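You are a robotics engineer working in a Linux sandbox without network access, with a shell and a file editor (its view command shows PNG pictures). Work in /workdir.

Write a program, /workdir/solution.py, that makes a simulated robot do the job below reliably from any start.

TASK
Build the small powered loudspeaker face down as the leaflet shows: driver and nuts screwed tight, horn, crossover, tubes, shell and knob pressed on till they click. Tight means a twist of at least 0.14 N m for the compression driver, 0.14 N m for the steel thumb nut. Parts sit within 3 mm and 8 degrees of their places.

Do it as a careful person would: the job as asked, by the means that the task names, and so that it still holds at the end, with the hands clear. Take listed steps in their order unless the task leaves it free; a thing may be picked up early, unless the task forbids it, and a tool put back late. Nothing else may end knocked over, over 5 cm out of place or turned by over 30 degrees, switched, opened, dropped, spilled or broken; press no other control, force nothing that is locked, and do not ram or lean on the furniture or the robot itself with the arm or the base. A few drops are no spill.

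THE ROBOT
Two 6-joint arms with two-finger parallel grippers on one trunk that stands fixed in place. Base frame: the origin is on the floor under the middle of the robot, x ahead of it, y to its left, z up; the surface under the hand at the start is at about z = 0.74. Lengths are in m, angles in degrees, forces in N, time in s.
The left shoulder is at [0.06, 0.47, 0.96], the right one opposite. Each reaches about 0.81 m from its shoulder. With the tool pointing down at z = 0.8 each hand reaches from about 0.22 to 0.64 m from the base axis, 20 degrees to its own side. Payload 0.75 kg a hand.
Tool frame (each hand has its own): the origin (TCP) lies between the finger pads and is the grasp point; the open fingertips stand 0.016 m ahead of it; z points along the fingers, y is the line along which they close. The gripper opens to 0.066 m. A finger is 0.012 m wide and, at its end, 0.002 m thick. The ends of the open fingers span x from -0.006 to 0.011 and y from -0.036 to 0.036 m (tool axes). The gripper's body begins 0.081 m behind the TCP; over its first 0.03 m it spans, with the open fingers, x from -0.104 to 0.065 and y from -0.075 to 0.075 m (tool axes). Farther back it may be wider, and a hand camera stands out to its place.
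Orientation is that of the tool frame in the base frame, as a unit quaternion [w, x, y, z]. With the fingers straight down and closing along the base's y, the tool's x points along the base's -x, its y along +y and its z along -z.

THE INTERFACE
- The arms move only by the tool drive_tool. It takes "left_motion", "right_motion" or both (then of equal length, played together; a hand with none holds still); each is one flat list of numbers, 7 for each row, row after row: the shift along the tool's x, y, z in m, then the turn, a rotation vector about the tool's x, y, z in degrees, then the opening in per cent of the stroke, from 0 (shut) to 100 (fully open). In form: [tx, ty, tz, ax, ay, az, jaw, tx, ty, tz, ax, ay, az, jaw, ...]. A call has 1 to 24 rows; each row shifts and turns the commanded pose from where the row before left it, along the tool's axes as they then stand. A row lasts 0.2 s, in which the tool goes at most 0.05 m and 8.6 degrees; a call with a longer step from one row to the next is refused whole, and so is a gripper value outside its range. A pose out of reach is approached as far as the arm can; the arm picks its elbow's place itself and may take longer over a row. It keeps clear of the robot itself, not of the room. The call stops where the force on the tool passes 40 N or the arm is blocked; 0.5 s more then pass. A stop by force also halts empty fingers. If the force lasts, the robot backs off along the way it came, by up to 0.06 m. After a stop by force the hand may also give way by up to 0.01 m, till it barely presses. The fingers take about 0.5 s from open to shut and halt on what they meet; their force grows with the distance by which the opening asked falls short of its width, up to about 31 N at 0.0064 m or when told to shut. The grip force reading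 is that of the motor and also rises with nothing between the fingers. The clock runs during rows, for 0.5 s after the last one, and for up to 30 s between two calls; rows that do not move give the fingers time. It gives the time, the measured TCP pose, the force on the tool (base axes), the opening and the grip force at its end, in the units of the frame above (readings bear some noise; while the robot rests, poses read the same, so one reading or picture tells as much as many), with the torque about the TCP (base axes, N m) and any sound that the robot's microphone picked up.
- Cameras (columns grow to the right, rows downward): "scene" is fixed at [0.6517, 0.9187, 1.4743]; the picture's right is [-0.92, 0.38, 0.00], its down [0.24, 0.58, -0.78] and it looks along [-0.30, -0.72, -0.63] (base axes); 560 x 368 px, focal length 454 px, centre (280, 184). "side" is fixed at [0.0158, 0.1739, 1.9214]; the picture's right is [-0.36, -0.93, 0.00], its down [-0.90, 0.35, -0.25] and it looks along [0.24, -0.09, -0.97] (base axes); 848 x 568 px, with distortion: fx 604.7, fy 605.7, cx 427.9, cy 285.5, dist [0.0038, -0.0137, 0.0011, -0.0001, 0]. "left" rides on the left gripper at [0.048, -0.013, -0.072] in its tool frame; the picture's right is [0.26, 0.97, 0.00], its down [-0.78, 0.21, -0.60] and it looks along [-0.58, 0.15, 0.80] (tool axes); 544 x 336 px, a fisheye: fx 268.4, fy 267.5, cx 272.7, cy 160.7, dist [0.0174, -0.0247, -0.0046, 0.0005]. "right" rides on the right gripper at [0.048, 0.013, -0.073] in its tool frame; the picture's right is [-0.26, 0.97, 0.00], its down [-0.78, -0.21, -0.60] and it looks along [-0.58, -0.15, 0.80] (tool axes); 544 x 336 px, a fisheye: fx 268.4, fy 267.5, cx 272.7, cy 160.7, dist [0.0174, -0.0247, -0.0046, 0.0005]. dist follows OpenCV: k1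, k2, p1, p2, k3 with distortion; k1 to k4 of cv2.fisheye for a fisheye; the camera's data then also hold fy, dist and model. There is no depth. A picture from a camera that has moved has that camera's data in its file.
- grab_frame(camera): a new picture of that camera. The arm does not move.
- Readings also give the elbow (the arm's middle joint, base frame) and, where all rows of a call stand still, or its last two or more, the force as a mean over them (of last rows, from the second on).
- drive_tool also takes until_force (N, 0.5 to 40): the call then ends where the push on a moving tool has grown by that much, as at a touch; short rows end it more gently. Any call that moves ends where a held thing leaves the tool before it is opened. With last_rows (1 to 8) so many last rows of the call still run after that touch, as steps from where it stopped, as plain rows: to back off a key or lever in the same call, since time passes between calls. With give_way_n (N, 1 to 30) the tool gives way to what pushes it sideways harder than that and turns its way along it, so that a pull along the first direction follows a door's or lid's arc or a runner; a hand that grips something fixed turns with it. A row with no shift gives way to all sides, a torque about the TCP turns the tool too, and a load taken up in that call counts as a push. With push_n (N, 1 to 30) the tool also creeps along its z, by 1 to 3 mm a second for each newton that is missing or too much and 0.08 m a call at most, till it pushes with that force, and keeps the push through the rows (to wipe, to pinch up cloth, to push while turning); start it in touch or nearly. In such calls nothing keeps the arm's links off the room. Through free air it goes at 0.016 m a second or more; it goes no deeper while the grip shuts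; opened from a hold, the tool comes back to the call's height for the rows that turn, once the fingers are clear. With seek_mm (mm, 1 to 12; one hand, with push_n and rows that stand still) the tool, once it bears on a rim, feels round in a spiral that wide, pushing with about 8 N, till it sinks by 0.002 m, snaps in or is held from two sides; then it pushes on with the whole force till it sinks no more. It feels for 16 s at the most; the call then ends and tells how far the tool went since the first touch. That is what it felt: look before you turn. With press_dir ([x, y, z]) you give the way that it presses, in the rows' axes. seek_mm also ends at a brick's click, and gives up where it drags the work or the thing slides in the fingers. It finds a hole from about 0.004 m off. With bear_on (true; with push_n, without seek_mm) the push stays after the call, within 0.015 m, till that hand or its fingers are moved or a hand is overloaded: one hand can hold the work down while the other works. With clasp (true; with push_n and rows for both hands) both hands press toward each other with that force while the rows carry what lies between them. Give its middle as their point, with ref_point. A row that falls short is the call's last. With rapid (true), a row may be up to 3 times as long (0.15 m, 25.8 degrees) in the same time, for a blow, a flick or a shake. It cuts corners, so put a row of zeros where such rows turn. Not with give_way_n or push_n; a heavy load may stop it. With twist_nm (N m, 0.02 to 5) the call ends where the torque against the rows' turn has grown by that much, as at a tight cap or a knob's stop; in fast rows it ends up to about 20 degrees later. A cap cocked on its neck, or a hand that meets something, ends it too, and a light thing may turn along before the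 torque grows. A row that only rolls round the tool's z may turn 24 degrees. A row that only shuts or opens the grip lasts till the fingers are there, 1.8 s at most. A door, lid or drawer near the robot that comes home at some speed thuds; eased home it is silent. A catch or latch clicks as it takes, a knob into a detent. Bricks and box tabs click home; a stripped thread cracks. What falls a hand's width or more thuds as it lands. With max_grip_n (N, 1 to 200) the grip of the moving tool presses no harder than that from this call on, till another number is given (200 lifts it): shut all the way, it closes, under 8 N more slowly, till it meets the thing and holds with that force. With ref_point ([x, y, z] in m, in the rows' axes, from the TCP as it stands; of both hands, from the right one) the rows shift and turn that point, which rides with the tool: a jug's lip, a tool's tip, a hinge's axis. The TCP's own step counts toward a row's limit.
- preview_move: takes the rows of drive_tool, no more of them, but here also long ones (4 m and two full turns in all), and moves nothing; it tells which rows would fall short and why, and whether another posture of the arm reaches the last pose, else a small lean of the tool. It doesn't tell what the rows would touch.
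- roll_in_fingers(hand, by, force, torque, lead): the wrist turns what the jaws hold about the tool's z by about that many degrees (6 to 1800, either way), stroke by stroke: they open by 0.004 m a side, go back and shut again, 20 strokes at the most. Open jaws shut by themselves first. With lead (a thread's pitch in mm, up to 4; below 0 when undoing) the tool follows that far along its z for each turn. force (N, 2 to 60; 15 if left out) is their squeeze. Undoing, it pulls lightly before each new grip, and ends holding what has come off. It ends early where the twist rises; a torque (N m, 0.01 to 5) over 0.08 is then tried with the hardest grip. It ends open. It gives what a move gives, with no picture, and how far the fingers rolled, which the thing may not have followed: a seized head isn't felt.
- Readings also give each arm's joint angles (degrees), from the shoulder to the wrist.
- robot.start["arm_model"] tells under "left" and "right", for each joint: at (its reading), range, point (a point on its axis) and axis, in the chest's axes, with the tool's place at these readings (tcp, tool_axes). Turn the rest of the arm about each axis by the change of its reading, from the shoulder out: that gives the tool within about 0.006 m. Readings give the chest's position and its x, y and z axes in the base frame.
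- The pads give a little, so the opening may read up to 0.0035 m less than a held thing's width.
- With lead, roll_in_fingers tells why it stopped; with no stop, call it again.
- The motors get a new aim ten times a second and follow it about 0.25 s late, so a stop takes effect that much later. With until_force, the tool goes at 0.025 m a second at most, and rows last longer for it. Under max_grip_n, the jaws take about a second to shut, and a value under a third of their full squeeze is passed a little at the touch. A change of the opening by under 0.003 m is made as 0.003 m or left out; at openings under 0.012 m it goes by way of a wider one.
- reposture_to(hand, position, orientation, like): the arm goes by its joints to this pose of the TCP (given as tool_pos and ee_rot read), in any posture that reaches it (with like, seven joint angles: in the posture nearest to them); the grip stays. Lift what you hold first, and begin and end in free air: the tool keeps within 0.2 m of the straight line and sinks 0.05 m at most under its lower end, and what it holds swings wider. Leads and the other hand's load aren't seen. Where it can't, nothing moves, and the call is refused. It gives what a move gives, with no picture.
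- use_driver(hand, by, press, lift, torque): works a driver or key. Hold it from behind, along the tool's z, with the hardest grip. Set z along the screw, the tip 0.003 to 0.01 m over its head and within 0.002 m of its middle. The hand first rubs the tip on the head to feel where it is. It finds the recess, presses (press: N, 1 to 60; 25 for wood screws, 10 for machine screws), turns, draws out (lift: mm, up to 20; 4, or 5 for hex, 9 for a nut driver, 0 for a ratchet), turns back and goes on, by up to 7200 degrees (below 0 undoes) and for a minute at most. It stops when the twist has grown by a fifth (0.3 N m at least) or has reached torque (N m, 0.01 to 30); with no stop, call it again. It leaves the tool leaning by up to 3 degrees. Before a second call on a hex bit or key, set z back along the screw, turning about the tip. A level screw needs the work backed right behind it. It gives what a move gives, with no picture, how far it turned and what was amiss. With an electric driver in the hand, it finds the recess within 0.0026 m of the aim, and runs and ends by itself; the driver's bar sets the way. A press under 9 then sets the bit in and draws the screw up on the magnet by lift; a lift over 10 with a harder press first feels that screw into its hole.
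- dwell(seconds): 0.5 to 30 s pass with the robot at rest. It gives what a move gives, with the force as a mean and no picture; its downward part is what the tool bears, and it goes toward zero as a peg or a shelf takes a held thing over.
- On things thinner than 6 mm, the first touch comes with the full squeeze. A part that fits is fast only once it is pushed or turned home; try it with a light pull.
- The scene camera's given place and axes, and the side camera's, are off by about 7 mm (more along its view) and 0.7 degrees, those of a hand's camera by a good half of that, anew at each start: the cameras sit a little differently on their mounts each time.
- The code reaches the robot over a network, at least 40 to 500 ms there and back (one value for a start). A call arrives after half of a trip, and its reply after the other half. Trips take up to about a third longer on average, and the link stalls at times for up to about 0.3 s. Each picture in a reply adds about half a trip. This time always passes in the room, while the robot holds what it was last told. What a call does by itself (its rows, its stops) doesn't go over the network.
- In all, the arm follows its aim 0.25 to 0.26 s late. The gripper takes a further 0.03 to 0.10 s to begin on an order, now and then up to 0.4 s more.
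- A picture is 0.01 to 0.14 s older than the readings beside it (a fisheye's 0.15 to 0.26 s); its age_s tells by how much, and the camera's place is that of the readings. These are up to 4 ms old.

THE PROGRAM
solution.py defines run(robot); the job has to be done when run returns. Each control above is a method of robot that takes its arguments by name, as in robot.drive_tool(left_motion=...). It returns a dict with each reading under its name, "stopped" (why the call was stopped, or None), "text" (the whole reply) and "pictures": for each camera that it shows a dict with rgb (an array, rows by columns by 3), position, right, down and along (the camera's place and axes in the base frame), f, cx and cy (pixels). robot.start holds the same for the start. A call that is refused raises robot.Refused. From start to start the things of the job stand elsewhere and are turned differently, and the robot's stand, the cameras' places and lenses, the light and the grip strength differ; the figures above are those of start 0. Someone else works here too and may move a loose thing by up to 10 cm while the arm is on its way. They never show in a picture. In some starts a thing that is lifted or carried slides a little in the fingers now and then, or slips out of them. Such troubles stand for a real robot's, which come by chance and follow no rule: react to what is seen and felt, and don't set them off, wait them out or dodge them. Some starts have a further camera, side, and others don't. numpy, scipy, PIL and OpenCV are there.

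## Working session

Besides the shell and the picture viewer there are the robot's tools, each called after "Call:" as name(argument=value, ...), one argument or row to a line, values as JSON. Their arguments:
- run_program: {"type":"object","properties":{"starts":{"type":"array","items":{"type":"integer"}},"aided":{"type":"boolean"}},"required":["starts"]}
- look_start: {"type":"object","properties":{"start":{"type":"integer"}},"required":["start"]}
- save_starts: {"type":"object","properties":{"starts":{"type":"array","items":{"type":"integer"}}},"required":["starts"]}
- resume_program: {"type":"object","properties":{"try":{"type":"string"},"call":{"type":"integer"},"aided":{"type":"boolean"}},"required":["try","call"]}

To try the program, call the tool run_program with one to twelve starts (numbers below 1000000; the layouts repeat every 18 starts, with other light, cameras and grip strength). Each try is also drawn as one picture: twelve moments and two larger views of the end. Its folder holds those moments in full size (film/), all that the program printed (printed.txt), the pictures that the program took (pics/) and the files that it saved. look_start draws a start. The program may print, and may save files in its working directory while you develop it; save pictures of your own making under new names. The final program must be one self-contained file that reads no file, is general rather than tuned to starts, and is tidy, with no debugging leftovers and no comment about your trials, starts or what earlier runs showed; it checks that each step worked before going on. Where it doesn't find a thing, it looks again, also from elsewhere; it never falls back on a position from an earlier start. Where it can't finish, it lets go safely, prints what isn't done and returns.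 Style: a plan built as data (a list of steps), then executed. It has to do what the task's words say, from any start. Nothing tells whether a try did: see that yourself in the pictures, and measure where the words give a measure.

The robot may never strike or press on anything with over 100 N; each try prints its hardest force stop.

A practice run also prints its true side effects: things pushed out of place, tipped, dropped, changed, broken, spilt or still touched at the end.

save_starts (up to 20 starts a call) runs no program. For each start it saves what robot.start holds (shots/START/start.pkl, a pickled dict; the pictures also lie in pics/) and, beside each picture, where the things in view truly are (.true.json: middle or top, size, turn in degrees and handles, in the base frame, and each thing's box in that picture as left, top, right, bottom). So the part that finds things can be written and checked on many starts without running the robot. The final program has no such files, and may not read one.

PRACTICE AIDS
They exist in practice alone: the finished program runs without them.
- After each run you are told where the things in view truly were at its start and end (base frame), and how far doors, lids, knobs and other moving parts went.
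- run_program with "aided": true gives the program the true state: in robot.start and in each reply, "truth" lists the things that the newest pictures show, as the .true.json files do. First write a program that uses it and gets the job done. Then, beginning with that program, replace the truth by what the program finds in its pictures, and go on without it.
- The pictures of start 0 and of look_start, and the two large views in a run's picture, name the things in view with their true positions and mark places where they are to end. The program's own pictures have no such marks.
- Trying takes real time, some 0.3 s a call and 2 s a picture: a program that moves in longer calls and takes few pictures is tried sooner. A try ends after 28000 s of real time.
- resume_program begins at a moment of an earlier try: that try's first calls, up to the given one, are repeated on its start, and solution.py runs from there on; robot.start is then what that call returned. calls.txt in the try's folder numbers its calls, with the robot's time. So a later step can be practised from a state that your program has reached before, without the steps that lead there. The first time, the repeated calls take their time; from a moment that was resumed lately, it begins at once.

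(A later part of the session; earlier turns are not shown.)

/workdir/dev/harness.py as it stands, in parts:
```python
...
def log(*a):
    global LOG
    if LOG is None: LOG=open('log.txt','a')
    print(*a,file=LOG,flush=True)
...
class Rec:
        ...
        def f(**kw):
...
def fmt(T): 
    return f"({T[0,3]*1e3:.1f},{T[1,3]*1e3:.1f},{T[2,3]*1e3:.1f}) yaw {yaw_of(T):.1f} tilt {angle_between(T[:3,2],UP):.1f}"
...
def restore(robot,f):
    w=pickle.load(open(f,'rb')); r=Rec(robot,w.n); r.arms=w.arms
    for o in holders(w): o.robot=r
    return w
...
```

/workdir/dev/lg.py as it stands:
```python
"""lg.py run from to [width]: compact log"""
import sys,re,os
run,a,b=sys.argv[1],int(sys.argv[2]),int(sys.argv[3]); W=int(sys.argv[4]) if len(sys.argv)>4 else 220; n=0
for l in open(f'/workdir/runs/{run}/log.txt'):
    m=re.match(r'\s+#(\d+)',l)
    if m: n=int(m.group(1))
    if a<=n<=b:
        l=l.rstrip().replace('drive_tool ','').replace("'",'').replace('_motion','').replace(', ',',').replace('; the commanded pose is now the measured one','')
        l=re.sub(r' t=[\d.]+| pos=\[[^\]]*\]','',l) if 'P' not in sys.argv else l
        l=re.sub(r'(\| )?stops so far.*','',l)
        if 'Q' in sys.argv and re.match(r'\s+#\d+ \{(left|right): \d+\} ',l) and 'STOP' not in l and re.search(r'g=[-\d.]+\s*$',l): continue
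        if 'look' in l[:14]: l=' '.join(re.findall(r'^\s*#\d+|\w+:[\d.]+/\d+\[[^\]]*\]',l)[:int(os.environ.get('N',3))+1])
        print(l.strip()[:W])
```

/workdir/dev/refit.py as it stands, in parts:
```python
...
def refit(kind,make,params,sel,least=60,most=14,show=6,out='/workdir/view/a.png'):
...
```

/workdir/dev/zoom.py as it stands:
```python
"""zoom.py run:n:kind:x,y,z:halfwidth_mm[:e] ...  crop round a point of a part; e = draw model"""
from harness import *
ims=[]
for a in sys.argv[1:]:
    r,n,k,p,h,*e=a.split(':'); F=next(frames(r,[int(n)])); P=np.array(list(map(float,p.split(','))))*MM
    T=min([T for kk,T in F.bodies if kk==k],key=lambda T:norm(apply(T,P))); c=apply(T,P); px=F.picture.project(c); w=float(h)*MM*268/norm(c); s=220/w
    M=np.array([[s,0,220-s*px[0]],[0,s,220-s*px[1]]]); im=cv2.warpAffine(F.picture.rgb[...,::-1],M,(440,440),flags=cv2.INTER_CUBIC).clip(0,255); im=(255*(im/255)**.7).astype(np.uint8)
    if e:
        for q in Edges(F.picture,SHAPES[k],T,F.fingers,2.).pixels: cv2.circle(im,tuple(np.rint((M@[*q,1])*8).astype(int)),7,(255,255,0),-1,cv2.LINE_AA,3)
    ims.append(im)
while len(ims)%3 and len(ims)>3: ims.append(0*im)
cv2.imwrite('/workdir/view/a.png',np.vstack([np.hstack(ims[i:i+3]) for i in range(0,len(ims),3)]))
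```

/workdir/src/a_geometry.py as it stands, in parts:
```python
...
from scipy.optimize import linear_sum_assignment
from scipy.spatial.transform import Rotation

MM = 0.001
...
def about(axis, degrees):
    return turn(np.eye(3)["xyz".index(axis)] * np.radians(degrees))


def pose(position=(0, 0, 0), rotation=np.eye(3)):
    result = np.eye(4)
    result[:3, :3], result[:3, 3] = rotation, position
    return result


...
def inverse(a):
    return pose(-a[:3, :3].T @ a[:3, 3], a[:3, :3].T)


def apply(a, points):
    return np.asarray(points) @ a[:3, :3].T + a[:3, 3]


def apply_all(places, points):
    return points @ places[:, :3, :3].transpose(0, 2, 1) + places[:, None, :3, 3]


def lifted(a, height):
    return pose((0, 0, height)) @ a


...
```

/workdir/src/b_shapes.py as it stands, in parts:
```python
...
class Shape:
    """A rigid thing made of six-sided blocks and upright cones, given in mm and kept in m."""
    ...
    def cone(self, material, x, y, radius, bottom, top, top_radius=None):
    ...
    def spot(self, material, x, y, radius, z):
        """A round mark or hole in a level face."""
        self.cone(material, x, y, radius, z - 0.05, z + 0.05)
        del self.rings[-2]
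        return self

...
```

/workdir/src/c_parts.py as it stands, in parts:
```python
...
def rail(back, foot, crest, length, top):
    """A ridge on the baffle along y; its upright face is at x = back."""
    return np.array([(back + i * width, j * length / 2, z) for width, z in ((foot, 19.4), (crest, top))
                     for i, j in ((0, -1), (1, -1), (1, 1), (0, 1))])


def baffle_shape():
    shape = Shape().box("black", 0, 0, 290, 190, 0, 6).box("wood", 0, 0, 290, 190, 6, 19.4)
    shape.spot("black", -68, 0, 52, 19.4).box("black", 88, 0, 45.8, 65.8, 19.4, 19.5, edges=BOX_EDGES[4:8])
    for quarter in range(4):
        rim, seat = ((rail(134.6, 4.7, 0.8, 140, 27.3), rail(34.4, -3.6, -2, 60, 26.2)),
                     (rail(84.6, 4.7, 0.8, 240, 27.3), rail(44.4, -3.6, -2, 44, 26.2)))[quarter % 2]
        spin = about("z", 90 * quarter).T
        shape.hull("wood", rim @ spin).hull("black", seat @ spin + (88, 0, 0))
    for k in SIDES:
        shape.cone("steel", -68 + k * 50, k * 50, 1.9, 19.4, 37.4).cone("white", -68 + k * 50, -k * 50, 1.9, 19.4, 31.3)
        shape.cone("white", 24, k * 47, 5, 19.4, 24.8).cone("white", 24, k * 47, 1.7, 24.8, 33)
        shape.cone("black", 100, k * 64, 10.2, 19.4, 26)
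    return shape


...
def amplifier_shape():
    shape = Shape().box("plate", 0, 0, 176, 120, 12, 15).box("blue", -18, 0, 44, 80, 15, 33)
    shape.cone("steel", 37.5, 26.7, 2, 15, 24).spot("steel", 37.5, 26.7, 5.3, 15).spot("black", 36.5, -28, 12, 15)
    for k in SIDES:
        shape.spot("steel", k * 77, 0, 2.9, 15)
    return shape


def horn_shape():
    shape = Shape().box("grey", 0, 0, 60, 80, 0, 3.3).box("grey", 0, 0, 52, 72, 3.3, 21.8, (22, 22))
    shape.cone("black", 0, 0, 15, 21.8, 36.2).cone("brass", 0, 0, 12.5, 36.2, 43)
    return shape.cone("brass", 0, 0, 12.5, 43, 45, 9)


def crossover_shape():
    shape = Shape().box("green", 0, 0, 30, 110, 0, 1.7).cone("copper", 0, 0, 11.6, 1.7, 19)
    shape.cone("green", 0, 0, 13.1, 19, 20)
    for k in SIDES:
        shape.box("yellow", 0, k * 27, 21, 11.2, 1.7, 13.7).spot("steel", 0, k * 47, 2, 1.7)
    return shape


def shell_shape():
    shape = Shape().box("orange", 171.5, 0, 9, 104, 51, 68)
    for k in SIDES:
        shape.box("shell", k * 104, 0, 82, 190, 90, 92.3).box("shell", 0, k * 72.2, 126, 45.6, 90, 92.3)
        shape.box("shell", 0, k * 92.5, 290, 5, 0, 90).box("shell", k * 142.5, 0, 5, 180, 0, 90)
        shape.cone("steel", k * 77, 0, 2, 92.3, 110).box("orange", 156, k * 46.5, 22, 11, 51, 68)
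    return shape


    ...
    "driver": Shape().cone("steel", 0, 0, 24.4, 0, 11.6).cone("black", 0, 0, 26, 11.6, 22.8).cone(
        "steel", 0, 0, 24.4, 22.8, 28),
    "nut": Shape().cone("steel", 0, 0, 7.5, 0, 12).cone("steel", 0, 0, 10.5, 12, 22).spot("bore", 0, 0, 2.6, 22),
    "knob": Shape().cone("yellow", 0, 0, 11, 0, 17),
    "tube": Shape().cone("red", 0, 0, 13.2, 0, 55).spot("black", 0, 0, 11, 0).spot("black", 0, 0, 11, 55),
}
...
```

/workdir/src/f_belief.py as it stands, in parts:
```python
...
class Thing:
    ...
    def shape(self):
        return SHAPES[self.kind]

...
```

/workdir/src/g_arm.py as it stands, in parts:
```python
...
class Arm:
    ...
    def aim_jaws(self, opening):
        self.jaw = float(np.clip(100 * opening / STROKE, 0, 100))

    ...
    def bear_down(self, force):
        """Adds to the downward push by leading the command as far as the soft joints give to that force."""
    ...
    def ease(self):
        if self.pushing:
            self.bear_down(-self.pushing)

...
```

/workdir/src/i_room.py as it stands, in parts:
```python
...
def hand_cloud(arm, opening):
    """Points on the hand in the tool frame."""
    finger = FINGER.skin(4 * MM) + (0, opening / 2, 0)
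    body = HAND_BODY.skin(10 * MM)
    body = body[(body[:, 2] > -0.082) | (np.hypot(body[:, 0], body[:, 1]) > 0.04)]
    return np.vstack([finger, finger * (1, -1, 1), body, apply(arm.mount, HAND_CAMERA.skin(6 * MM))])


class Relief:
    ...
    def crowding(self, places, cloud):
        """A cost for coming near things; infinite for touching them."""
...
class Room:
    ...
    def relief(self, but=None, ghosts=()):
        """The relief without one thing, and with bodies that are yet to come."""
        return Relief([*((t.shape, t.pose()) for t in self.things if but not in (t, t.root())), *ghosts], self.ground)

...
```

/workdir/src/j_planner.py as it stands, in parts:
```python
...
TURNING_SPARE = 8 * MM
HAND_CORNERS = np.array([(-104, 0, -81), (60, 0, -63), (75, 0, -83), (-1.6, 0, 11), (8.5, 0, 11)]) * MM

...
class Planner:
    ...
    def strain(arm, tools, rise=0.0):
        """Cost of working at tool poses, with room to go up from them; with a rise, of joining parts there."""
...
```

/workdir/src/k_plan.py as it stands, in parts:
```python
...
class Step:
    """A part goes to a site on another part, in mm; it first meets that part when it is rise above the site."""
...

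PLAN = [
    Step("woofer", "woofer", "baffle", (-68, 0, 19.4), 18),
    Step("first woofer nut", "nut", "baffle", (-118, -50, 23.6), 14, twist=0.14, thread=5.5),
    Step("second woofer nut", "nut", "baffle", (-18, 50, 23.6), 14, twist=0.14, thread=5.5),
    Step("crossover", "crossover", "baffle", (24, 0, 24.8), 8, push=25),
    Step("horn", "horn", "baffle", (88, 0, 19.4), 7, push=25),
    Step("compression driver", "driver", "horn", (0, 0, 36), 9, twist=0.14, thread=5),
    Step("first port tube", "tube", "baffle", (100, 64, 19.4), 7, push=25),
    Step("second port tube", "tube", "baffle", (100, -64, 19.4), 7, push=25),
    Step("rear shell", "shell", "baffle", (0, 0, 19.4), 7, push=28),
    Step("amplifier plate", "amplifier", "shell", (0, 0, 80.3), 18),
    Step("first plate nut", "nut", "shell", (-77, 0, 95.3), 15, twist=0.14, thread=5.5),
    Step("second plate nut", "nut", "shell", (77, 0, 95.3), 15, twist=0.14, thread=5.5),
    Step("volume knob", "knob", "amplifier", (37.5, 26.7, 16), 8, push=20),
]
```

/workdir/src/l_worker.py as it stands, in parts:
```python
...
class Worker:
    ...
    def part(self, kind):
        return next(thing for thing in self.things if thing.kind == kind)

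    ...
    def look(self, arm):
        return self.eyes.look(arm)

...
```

View /workdir/view/a.png

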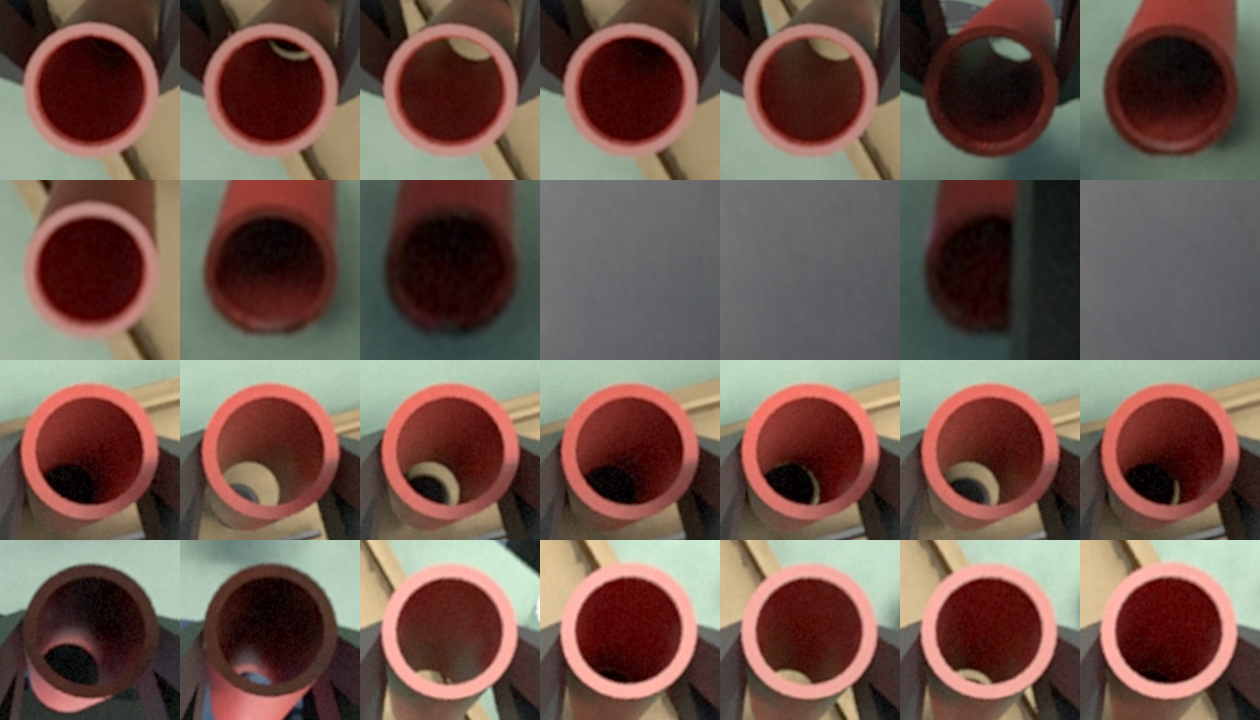

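```bash
cd /workdir
cd dev; ls ../runs/015_start0/fit ../runs/015_start4/fit | grep jpg | awk -F_ '$1>158 && $1<262 || $1>320{printf "%d ", $1}'; python3 zoom.py 015_start0:197:amplifier:0,0,15:100:e 015_start0:220:amplifier:0,0,15:110:e 015_start4:229:amplifier:0,0,15:110:e 015_start0:192:shell:0,0,90:170:e 015_start4:176:shell:0,0,90:170:e 015_start0:162:shell:0,0,90:190:e
```

```text
159 162 164 168 171 173 175 178 189 192 195 197 201 205 207 209 212 217 220 225 227 232 236 238 240 243 248 251 253 255 261 322 324 326 330 332 334 336 338 340 343 346 348 350 353 356 358 360 363 366 368 370 373 382 385 159 162 173 176 179 181 185 188 193 196 198 202 206 208 210 212 214 216 218 221 226 229 234 236 241 243 245 247 249 251 254 259 321 329 331 333 337 340 342 344 347 355 358 
```

View /workdir/view/a.png

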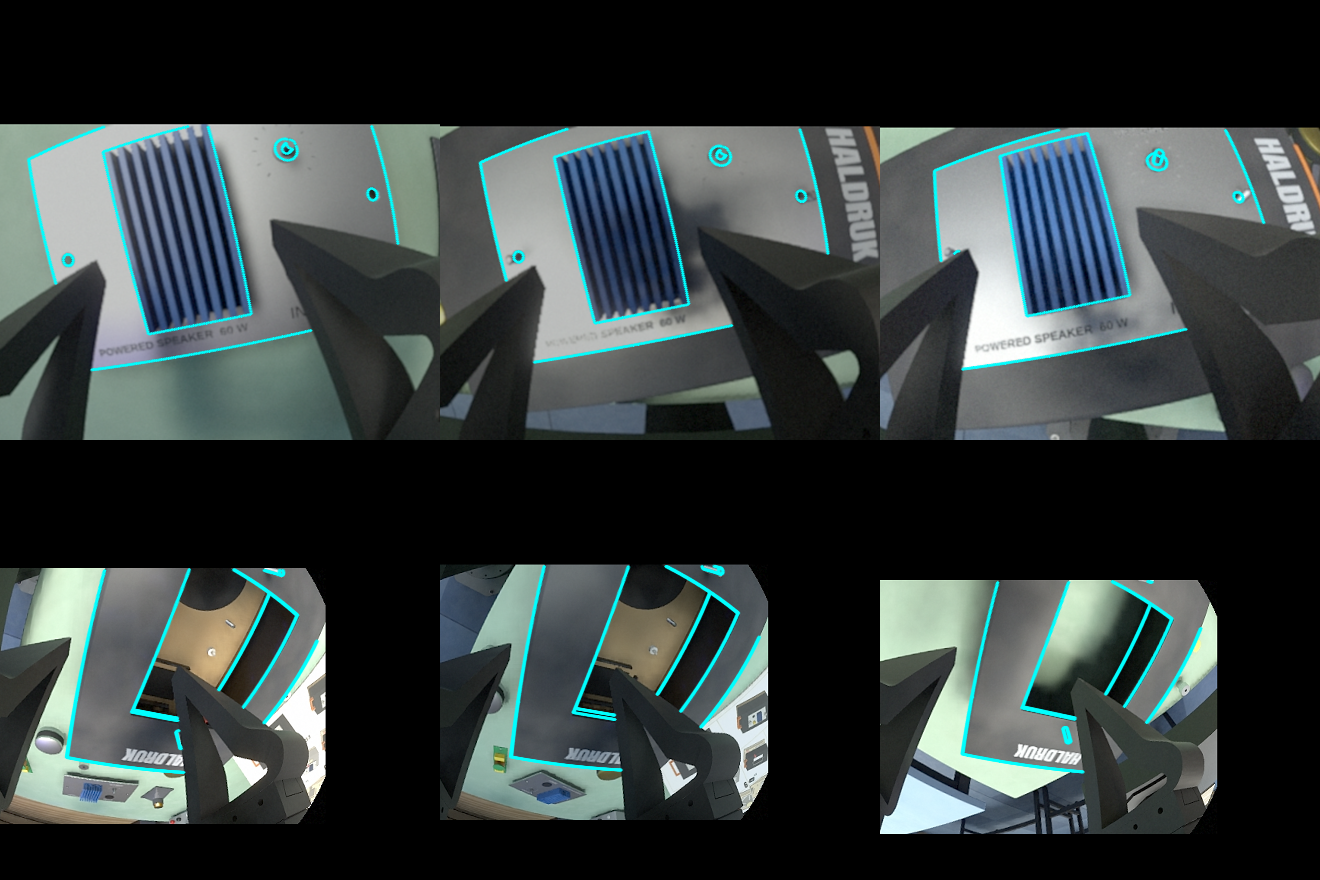

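```bash
cd /workdir/dev; cat > r2.py <<'E'
from refit import *
A=[('015_start0',None),('015_start4',None)]; B=[('014_start0',None),('014_start3',None)]
def amp(b,t,hx,hl,hw,h,sx,sy,sr,sh,cr,kx,ky,kr,px,pr,L,W):
    s=Shape().box('plate',0,0,L,W,b,t).box('blue',hx,0,hl,hw,t,h).cone('steel',sx,sy,sr,t,sh).spot('steel',sx,sy,cr,t).spot('black',kx,ky,kr,t)
    for k in(-1,1): s.spot('steel',k*px,0,pr,t)
    return s
refit('amplifier',amp,dict(b=(12,1.5),t=(15,1.5),hx=(-18,1),hl=(44,1),hw=(80,1),h=(33,.1),sx=(37.5,1),sy=(26.7,1),sr=(2,.5),sh=(24,2),cr=(5.3,1),kx=(36.5,1),ky=(-28,1),kr=(12,1),px=(77,.5),pr=(2.9,.5),L=(176,.2),W=(120,.2)),[('015_start0',range(193,262)),('015_start4',range(177,262))],120,14,3,'/workdir/view/b.png')
def shell(t,h,wx,wy,w,px,pr,ph,hz0,hz1,hx,hw,hl,hy):
    s=Shape().box('orange',176-hw/2,0,hw,hl,hz0,hz1)
    for k in(-1,1):
        s.box('shell',k*(145+wx)/2,0,145-wx,190,t,h).box('shell',0,k*(95+wy)/2,2*wx,95-wy,t,h).box('shell',0,k*(95-w/2),290,w,0,t).box('shell',k*(145-w/2),0,w,190-2*w,0,t)
        s.cone('steel',k*px,0,pr,h,ph).box('orange',(145+176-hw)/2,k*(hl-hy)/2,176-hw-145,hy,hz0,hz1)
    return s
refit('shell',shell,dict(t=(90,1.5),h=(92.3,1.5),wx=(63,1),wy=(49.4,1),w=(5,1),px=(77,.5),pr=(2,.3),ph=(110,.3),hz0=(51,3),hz1=(68,3),hx=(0,0),hw=(9,2),hl=(104,3),hy=(11,2)),[('015_start0',range(15,193)),('015_start4',range(15,177)),('014_start0',range(80,200))],150,14,3,'/workdir/view/c.png')
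cv2.imwrite('/workdir/view/a.png',np.vstack([cv2.imread(f'/workdir/view/{c}.png') for c in 'bc']))
def horn(t,a,b,z1,c,d,r,z2,r2,z3,r3):
    return Shape().box('grey',0,0,60,80,0,t).box('grey',0,0,a,b,t,z1,(c,d)).cone('black',0,0,r,z1,z2).cone('brass',0,0,r2,z2,z3).cone('brass',0,0,r2,z3,45,r3)
refit('horn',horn,dict(t=(3.3,1),a=(52,1),b=(72,1),z1=(21.8,1),c=(22,1),d=(22,1),r=(15,.5),z2=(36.2,1),r2=(12.5,.5),z3=(43,1),r3=(9,1)),B+A,100,12,3,'/workdir/view/d.png')
def cross(t,r,z,r2,y,l,w,h,hy,hr):
    s=Shape().box('green',0,0,30,110,0,t).cone('copper',0,0,r,t,z).cone('green',0,0,r2,z,20)
    for k in(-1,1): s.box('yellow',0,k*y,l,w,t,h).spot('steel',0,k*hy,hr,t)
    return s
refit('crossover',cross,dict(t=(1.7,.5),r=(11.6,.5),z=(19,.5),r2=(13.1,.5),y=(27,1),l=(21,1),w=(11.2,1),h=(13.7,1),hy=(47,.5),hr=(2,.5)),B,100,12,3,'/workdir/view/e.png')
def driver(r0,z0,r1,z1,r2): return Shape().cone('steel',0,0,r0,0,z0).cone('black',0,0,r1,z0,z1).cone('steel',0,0,r2,z1,28)
refit('driver',driver,dict(r0=(24.4,1),z0=(11.6,2),r1=(26,.3),z1=(22.8,1),r2=(24.4,1)),B+A,60,12,3,'/workdir/view/f.png')
cv2.imwrite('/workdir/view/b.png',np.vstack([cv2.imread(f'/workdir/view/{c}.png') for c in 'def']))
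def nut(r0,z,r1,b): return Shape().cone('steel',0,0,r0,0,z).cone('steel',0,0,r1,z,22).spot('bore',0,0,b,22)
refit('nut',nut,dict(r0=(7.5,1),z=(12,2),r1=(10.5,.5),b=(2.6,.5)),B+A,40,14,3,'/workdir/view/d.png')
def knob(r0,r1): return Shape().cone('yellow',0,0,r0,0,17,r1)
refit('knob',knob,dict(r0=(11,.5),r1=(11,.5)),B+A,30,14,3,'/workdir/view/e.png')
def tube(r,b): return Shape().cone('red',0,0,r,0,55).spot('black',0,0,b,0).spot('black',0,0,b,55)
refit('tube',tube,dict(r=(13.2,.5),b=(11,.5)),A,60,14,3,'/workdir/view/f.png')
cv2.imwrite('/workdir/view/c.png',np.vstack([cv2.imread(f'/workdir/view/{c}.png') for c in 'def']))
for c in 'abc': cv2.imwrite(f'/workdir/view/{c}.png',cv2.resize(cv2.imread(f'/workdir/view/{c}.png'),None,fx=.75,fy=.75,interpolation=cv2.INTER_AREA))
E
time python3 r2.py | grep -v "^\[("
```

```text
b=15.06(0.12) t=15.05(0.12) hx=-18.06(0.07) hl=43.85(0.06) hw=79.77(0.11) h=33.01(0.09) sx=36.32(0.08) sy=26.30(0.07) sr=3.01(0.05) sh=25.71(0.22) cr=5.88(0.05) kx=36.52(0.11) ky=-28.11(0.10) kr=12.42(0.06) px=76.89(0.10) pr=3.26(0.05) L=176.56(0.15) W=119.49(0.11)
support [0.87 0.85 0.88 0.85 0.84 0.85 0.84 0.81 0.87 0.86 0.91 0.91 0.92 0.91]
mean shift [-0.1  -0.14  0.1  -0.15  0.12 -0.11]
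t=88.27(0.31) h=92.89(0.17) wx=64.77(0.07) wy=49.93(0.04) w=5.03(0.20) px=76.78(0.10) pr=1.15(0.07) ph=110.07(0.23) hz0=51.00(3.00) hz1=68.00(3.00) hw=9.00(2.00) hl=104.00(3.00) hy=11.00(2.00)
support [0.47 0.55 0.68 0.8  0.82 0.8  0.65 0.79 0.69 0.81 0.56 0.64 0.84 0.84]
mean shift [ 0.55 -0.15 -0.01 -0.17  0.46 -0.04]
t=3.08(0.14) a=52.13(0.10) b=71.86(0.13) z1=21.72(0.15) c=21.85(0.24) d=22.22(0.35) r=14.93(0.04) z2=36.01(0.13) r2=12.34(0.03) z3=43.27(0.11) r3=8.85(0.06)
support [0.71 0.55 0.62 0.77 0.72 0.74 0.76 0.67 0.79 0.51 0.8  0.74]
mean shift [-0.11  0.05  0.21  0.04 -0.04 -0.04]
t=1.61(0.18) r=11.71(0.21) z=19.06(0.49) r2=12.97(0.04) y=27.27(0.04) l=21.63(0.06) w=10.76(0.06) h=13.39(0.21) hy=46.80(0.08) hr=2.33(0.05)
support [0.64 0.7  0.67 0.67 0.83 0.62 0.61 0.69 0.54 0.64 0.68 0.46]
mean shift [-0.    0.02  0.09 -0.1  -0.07  0.  ]
r0=23.80(0.08) z0=10.64(0.16) r1=24.90(0.06) z1=27.16(0.12) r2=24.82(0.06)
support [0.75 0.7  0.69 0.68 0.7  0.77 0.76 0.8  0.79 0.75 0.79 0.75]
mean shift [-0.19  0.01 -0.38 -0.06  0.58 -0.  ]
r0=7.50(0.05) z=12.18(0.14) r1=10.57(0.03) b=2.60(0.04)
support [0.76 0.77 0.73 0.79 0.85 0.82 0.87 0.8  0.81 0.72 0.74 0.8  0.75 0.7 ]
mean shift [-0.04  0.03  0.    0.01  0.   -0.  ]
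r0=10.89(0.06) r1=10.98(0.03)
support [0.78 0.76 0.74 0.76 0.78 0.82 0.84 0.77 0.78 0.8  0.86 0.61 0.63 0.83]
mean shift [ 0.02 -0.01 -0.02  0.06 -0.06 -0.  ]
r=13.39(0.03) b=10.70(0.03)
support [0.87 0.57 0.78 0.8  0.83 0.63 0.67 0.78 0.81 0.89 0.83 0.79 0.85 0.68]
mean shift [ 0.03 -0.11  0.13 -0.1  -0.13  0.  ]
real	0m42.946s
user	0m47.219s
sys	0m3.438s
```

View /workdir/view/b.png

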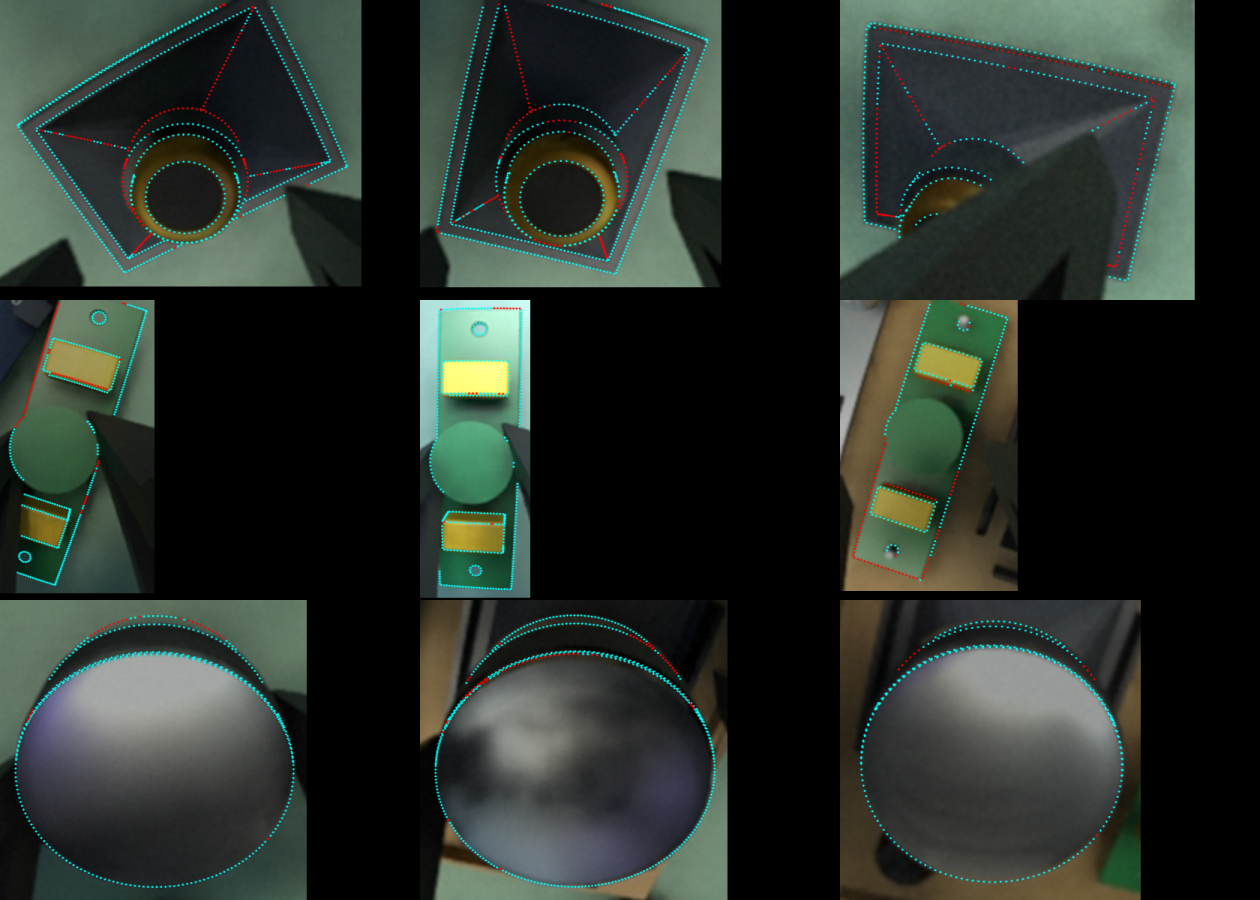

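View /workdir/view/c.png

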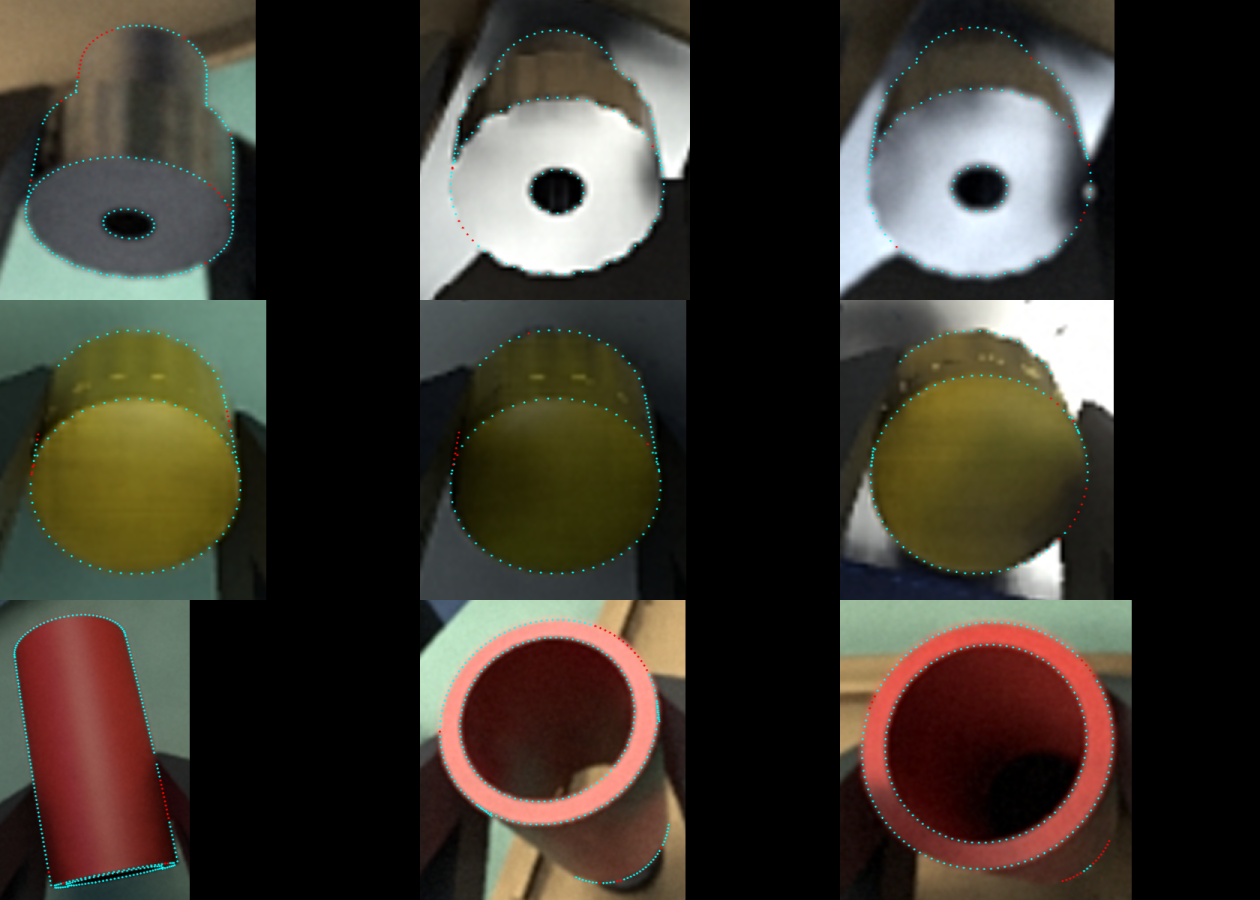

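```bash
cd /workdir; python3 - <<'E'
p='src/c_parts.py'; s=open(p).read()
def rep(a,b):
    global s
    assert a in s,a
    s=s.replace(a,b)
rep('(foot, 19.4)','(foot, 20)')
rep('290, 190, 0, 6).box("wood", 0, 0, 290, 190, 6, 19.4)','290, 190, 0, 6.5).box("wood", 0, 0, 290, 190, 6.5, 20)')
rep('52, 19.4).box("black", 88, 0, 45.8, 65.8, 19.4, 19.5','52, 20).box("black", 88, 0, 45.8, 65.8, 20, 20.1')
s=s.replace('27.3)','27.9)').replace('26.2)','26.8)')
rep('1.9, 19.4, 37.4)','1.9, 20, 38)'); rep('1.9, 19.4, 31.3)','1.9, 20, 32)'); rep('5, 19.4, 24.8)','5, 20, 25.2)'); rep('1.7, 24.8, 33)','1.7, 25.2, 33.5)'); rep('10.2, 19.4, 26)','10.2, 20, 26.6)')
rep('''176, 120, 12, 15).box("blue", -18, 0, 44, 80, 15, 33)''','''176, 120, 11, 15).box("blue", -18, 0, 44, 80, 15, 33)
    shape.box("black", 0, 0, 110, 80, 0, 11, edges=())''')
rep('shape.cone("steel", 37.5, 26.7, 2, 15, 24).spot("steel", 37.5, 26.7, 5.3, 15).spot("black", 36.5, -28, 12, 15)','shape.cone("steel", 36.3, 26.3, 3, 15, 25.7).spot("steel", 36.3, 26.3, 5.9, 15).spot("black", 36.5, -28, 12.4, 15)')
rep('k * 77, 0, 2.9, 15','k * 77, 0, 3.2, 15')
rep('60, 80, 0, 3.3).box("grey", 0, 0, 52, 72, 3.3, 21.8','60, 80, 0, 3).box("grey", 0, 0, 52, 72, 3, 21.8')
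rep('21.8, 36.2).cone("brass", 0, 0, 12.5, 36.2, 43)','21.8, 36).cone("brass", 0, 0, 12.4, 36, 43.3)')
rep('shape.cone("brass", 0, 0, 12.5, 43, 45, 9)','shape.cone("brass", 0, 0, 12.4, 43.3, 44.9, 8.9).spot("black", 0, 0, 8.8, 45)')
rep('0, k * 27, 21, 11.2, 1.7, 13.7).spot("steel", 0, k * 47, 2, 1.7)','0, k * 27.2, 21.6, 10.8, 1.7, 13.4).spot("steel", 0, k * 47, 2.3, 1.7)')
rep('k * 104, 0, 82, 190, 90, 92.3).box("shell", 0, k * 72.2, 126, 45.6, 90, 92.3)','k * 105, 0, 80, 190, 88.5, 93).box("shell", 0, k * 72.5, 130, 45, 88.5, 93)')
rep('290, 5, 0, 90).box("shell", k * 142.5, 0, 5, 180, 0, 90)','290, 5, 0, 88.5).box("shell", k * 142.5, 0, 5, 180, 0, 88.5)')
rep('k * 77, 0, 2, 92.3, 110','k * 77, 0, 1.7, 93, 110')
rep('"steel", 0, 0, 24.4, 22.8, 28','"steel", 0, 0, 24.7, 22.8, 28')
rep('13.2, 0, 55).spot("black", 0, 0, 11, 0).spot("black", 0, 0, 11, 55)','13.3, 0, 55).spot("black", 0, 0, 10.9, 0).spot("black", 0, 0, 10.7, 55)')
open(p,'w').write(s)
p='src/k_plan.py'; s=open(p).read()
s=s[:s.index('PLAN = [')]+'''PLAN = [
    Step("woofer", "woofer", "baffle", (-68, 0, 20), 18),
    Step("first woofer nut", "nut", "baffle", (-118, -50, 24), 14, twist=0.14, thread=5.3),
    Step("second woofer nut", "nut", "baffle", (-18, 50, 24), 14, twist=0.14, thread=5.3),
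    Step("crossover", "crossover", "baffle", (24, 0, 25.2), 8.3, push=25),
    Step("horn", "horn", "baffle", (88, 0, 20), 7, push=25),
    Step("compression driver", "driver", "horn", (0, 0, 36), 9, twist=0.14, thread=4),
    Step("first port tube", "tube", "baffle", (100, 64, 20), 7, push=25),
    Step("second port tube", "tube", "baffle", (100, -64, 20), 7, push=25),
    Step("rear shell", "shell", "baffle", (0, 0, 20), 8, push=28),
    Step("amplifier plate", "amplifier", "shell", (0, 0, 82), 17),
    Step("first plate nut", "nut", "shell", (-77, 0, 97), 13, twist=0.14, thread=5.3),
    Step("second plate nut", "nut", "shell", (77, 0, 97), 13, twist=0.14, thread=5.3),
    Step("volume knob", "knob", "amplifier", (36.3, 26.3, 16.3), 9.5, push=20),
]
'''
open(p,'w').write(s)
p='src/j_planner.py'; s=open(p).read()
s+='''
    def poke(self, arm, point, apart=None):
        """The best pose of the shut fingers with their tips on a point, away from some other points, and its cost."""
        turns = [about("z", azimuth) @ about("y", tilt) @ DOWN for azimuth in range(0, 360, 15) for tilt in range(-24, 25, 8)]
        tools, cloud = np.array([pose(point - r @ FINGERTIPS, r) for r in turns]), hand_cloud(arm, 0.0)
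        cost = self.strain(arm, tools, 0.01) + self.room.relief().crowding(lifted(tools, 0.025), cloud)
        if apart is not None:
            gaps = KDTree(apart).query(apply_all(tools, cloud[::8]))[0].min(1)
            cost += np.where(gaps > 0.03, np.maximum(0.08 - gaps, 0) / 0.01, np.inf)
        return tools[np.argmin(cost)], cost.min()
'''
s=s.replace("HAND_CORNERS =","FINGERTIPS = np.array([3.5, 0, 16]) * MM\nHAND_CORNERS =")
open(p,'w').write(s)
p='src/a_geometry.py'; s=open(p).read()
s=s.replace("from scipy.spatial.transform","from scipy.spatial import KDTree\nfrom scipy.spatial.transform")
open(p,'w').write(s)
E
cat > solution.py <<'E'
import os; os.environ["OMP_NUM_THREADS"]=os.environ["OPENBLAS_NUM_THREADS"]="1"
import sys; sys.path.insert(0,'/workdir/dev')
from harness import *
import traceback
def run(robot):
    try:
        w=restore(robot,'/workdir/runs/015_start4/cp176.pkl'); sh=w.part('shell'); L,R=w.arms
        def down(arm,p,apart=None):
            T,c=w.planner.poke(arm,apply(sh.pose(),np.array(p)*MM),apart); log('poke',fmt(T),c); G=inverse(sh.pose())@T
            arm.aim_jaws(0); w.fly(arm,lifted(T,.03)); w.look(arm); w.go(arm,lifted(sh.pose()@G,.008),stride=.01); w.go(arm,lifted(sh.pose()@G,-.002),stride=.004)
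        down(L,(-70,20,93))
        for f in (8,5,4,4,4,4,4,3,3):
            r=L.bear_down(f); log('pushed',L.pushing,fmt(L.pose()))
            if 'heard' in r['text']: break
            if r['stopped']: break
        L.ease(); w.go(L,lifted(L.pose(),.04)); w.look(L)
        if 'heard' not in r['text']:
            down(L,(-115,0,93)); down(R,(115,0,93),apply(L.pose(),hand_cloud(L,0)))
            for f in (5,3,3,3,3,3,3,3,3):
                for a in (L,R):
                    r=a.bear_down(f); log('pushed',a.pushing,fmt(a.pose()))
                    if 'heard' in r['text']: break
                if 'heard' in r['text']: break
            for a in (L,R): a.ease(); w.go(a,lifted(a.pose(),.04)); w.look(a)
    except Exception:
        log(traceback.format_exc()[-400:]); print(traceback.format_exc()[-100:])
E
```

```text
(no output)
```

Call:
resume_program(
  try="015_start4",
  call=176,
  aided=true,
)

```text
start 4: the program ran to its end; ended at 340 s after 10 calls; force stops 0; side effects: none; picture: runs/016_start4/film.png
truly, at the start (base frame, m): speaker baffle middle [0.49, 0.13, 0.759], turned -90.0 degrees; woofer middle [0.545, -0.112, 0.768], turned -79.0 degrees; amplifier plate middle [0.536, -0.322, 0.756], turned 165.0 degrees; tweeter horn middle [0.412, -0.101, 0.762], turned 14.0 degrees; compression driver middle [0.289, -0.094, 0.754], turned -97.0 degrees; crossover board middle [0.379, -0.273, 0.75], turned 20.0 degrees; red port tube middle [0.298, -0.251, 0.753], turned 78.0 degrees; red port tube middle [0.333, -0.404, 0.753], turned 46.0 degrees; rear shell middle [0.474, 0.511, 0.795], turned 77.0 degrees; steel thumb nut middle [0.337, 0.279, 0.751], turned -114.0 degrees; steel thumb nut middle [0.304, 0.091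, 0.751], turned 121.0 degrees; steel thumb nut middle [0.345, -0.066, 0.751], turned 89.0 degrees; steel thumb nut middle [0.285, -0.162, 0.751], turned -6.0 degrees; yellow volume knob middle [0.356, 0.15, 0.748], turned -1.0 degrees
truly, at the end (base frame, m): speaker baffle middle [0.374, 0.103, 0.759], turned -70.0 degrees; woofer middle [0.545, -0.112, 0.768], turned -79.0 degrees; amplifier plate middle [0.536, -0.322, 0.756], turned 165.0 degrees; tweeter horn middle [0.412, -0.101, 0.762], turned 14.0 degrees; compression driver middle [0.289, -0.094, 0.754], turned -97.0 degrees; crossover board middle [0.379, -0.273, 0.75], turned 20.0 degrees; red port tube middle [0.348, -0.013, 0.788], turned -108.0 degrees; red port tube middle [0.469, 0.031, 0.788], turned 126.0 degrees; rear shell middle [0.379, 0.089, 0.815], turned -70.0 degrees; steel thumb nut middle [0.337, 0.279, 0.751], turned -114.0 degrees; steel thumb nut middle [0.595, 0.345, 0.751], turned -54.0 degrees; steel thumb nut middle [0.264, -0.028, 0.751], turned 44.0 degrees; steel thumb nut middle [0.285, -0.162, 0.751], turned -6.0 degrees; yellow volume knob middle [0.309, 0.346, 0.748], turned 15.0 degrees; leaflet middle [0.779, 0.117, 0.873], turned -96.0 degrees
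truly, parts that move: bench power supply amps knob turns from 0 (shut) to 270 (open) degrees: 0 at the start, 0 to 0 on the way, 0 at the end; bench power supply volts knob turns from 0 (shut) to 270 (open) degrees: 0 at the start, 0 to 0 on the way, 0 at the end; power button slides from 0 (shut) to 2 (open) mm: -0 at the start, -0 to -0 on the way, -0 at the end
```

```bash
cd /workdir; d=$(ls runs | tail -1); echo $d; N=2 python3 dev/lg.py $d 0 999 150 | sed 's/ M=\[[^]]*\]//; s/ w=.* g=[-0-9.]*//' | paste -sd' ' | fold -w 3000
```

```text
016_start4
poke (372.1,176.2,869.8) yaw 0.0 tilt 180.0 0.0 #177 {left: 17} F=[0.0,-0.1,1.4] #178 baff:0.62/468[0,-0,0,0d] tube:0.13/16[1,-1,-0] #179 {left: 5} F=[-0.4,0.9,1.2] #180 {left: 5} F=[-1.3,3.0,11.8] #181 {left: 5} F=[-0.2,1.8,15.8] pushed 8.0 (373.9,175.2,871.5) yaw -151.3 tilt 179.7 #182 {left: 5} F=[-1.1,1.4,18.8] pushed 13.0 (374.0,175.5,870.6) yaw -85.8 tilt 179.8 #183 {left: 5} F=[-1.8,2.2,21.1]  heard: snap pushed 17.0 (373.7,175.6,870.3) yaw -86.7 tilt 179.6 #184 {left: 5} F=[-0.8,0.9,12.5] #185 {left: 4} F=[0.1,0.2,-1.7] #186 baff:0.60/485[0,-1,0,0d] tube:0.08/10[1,-1,-0]
```

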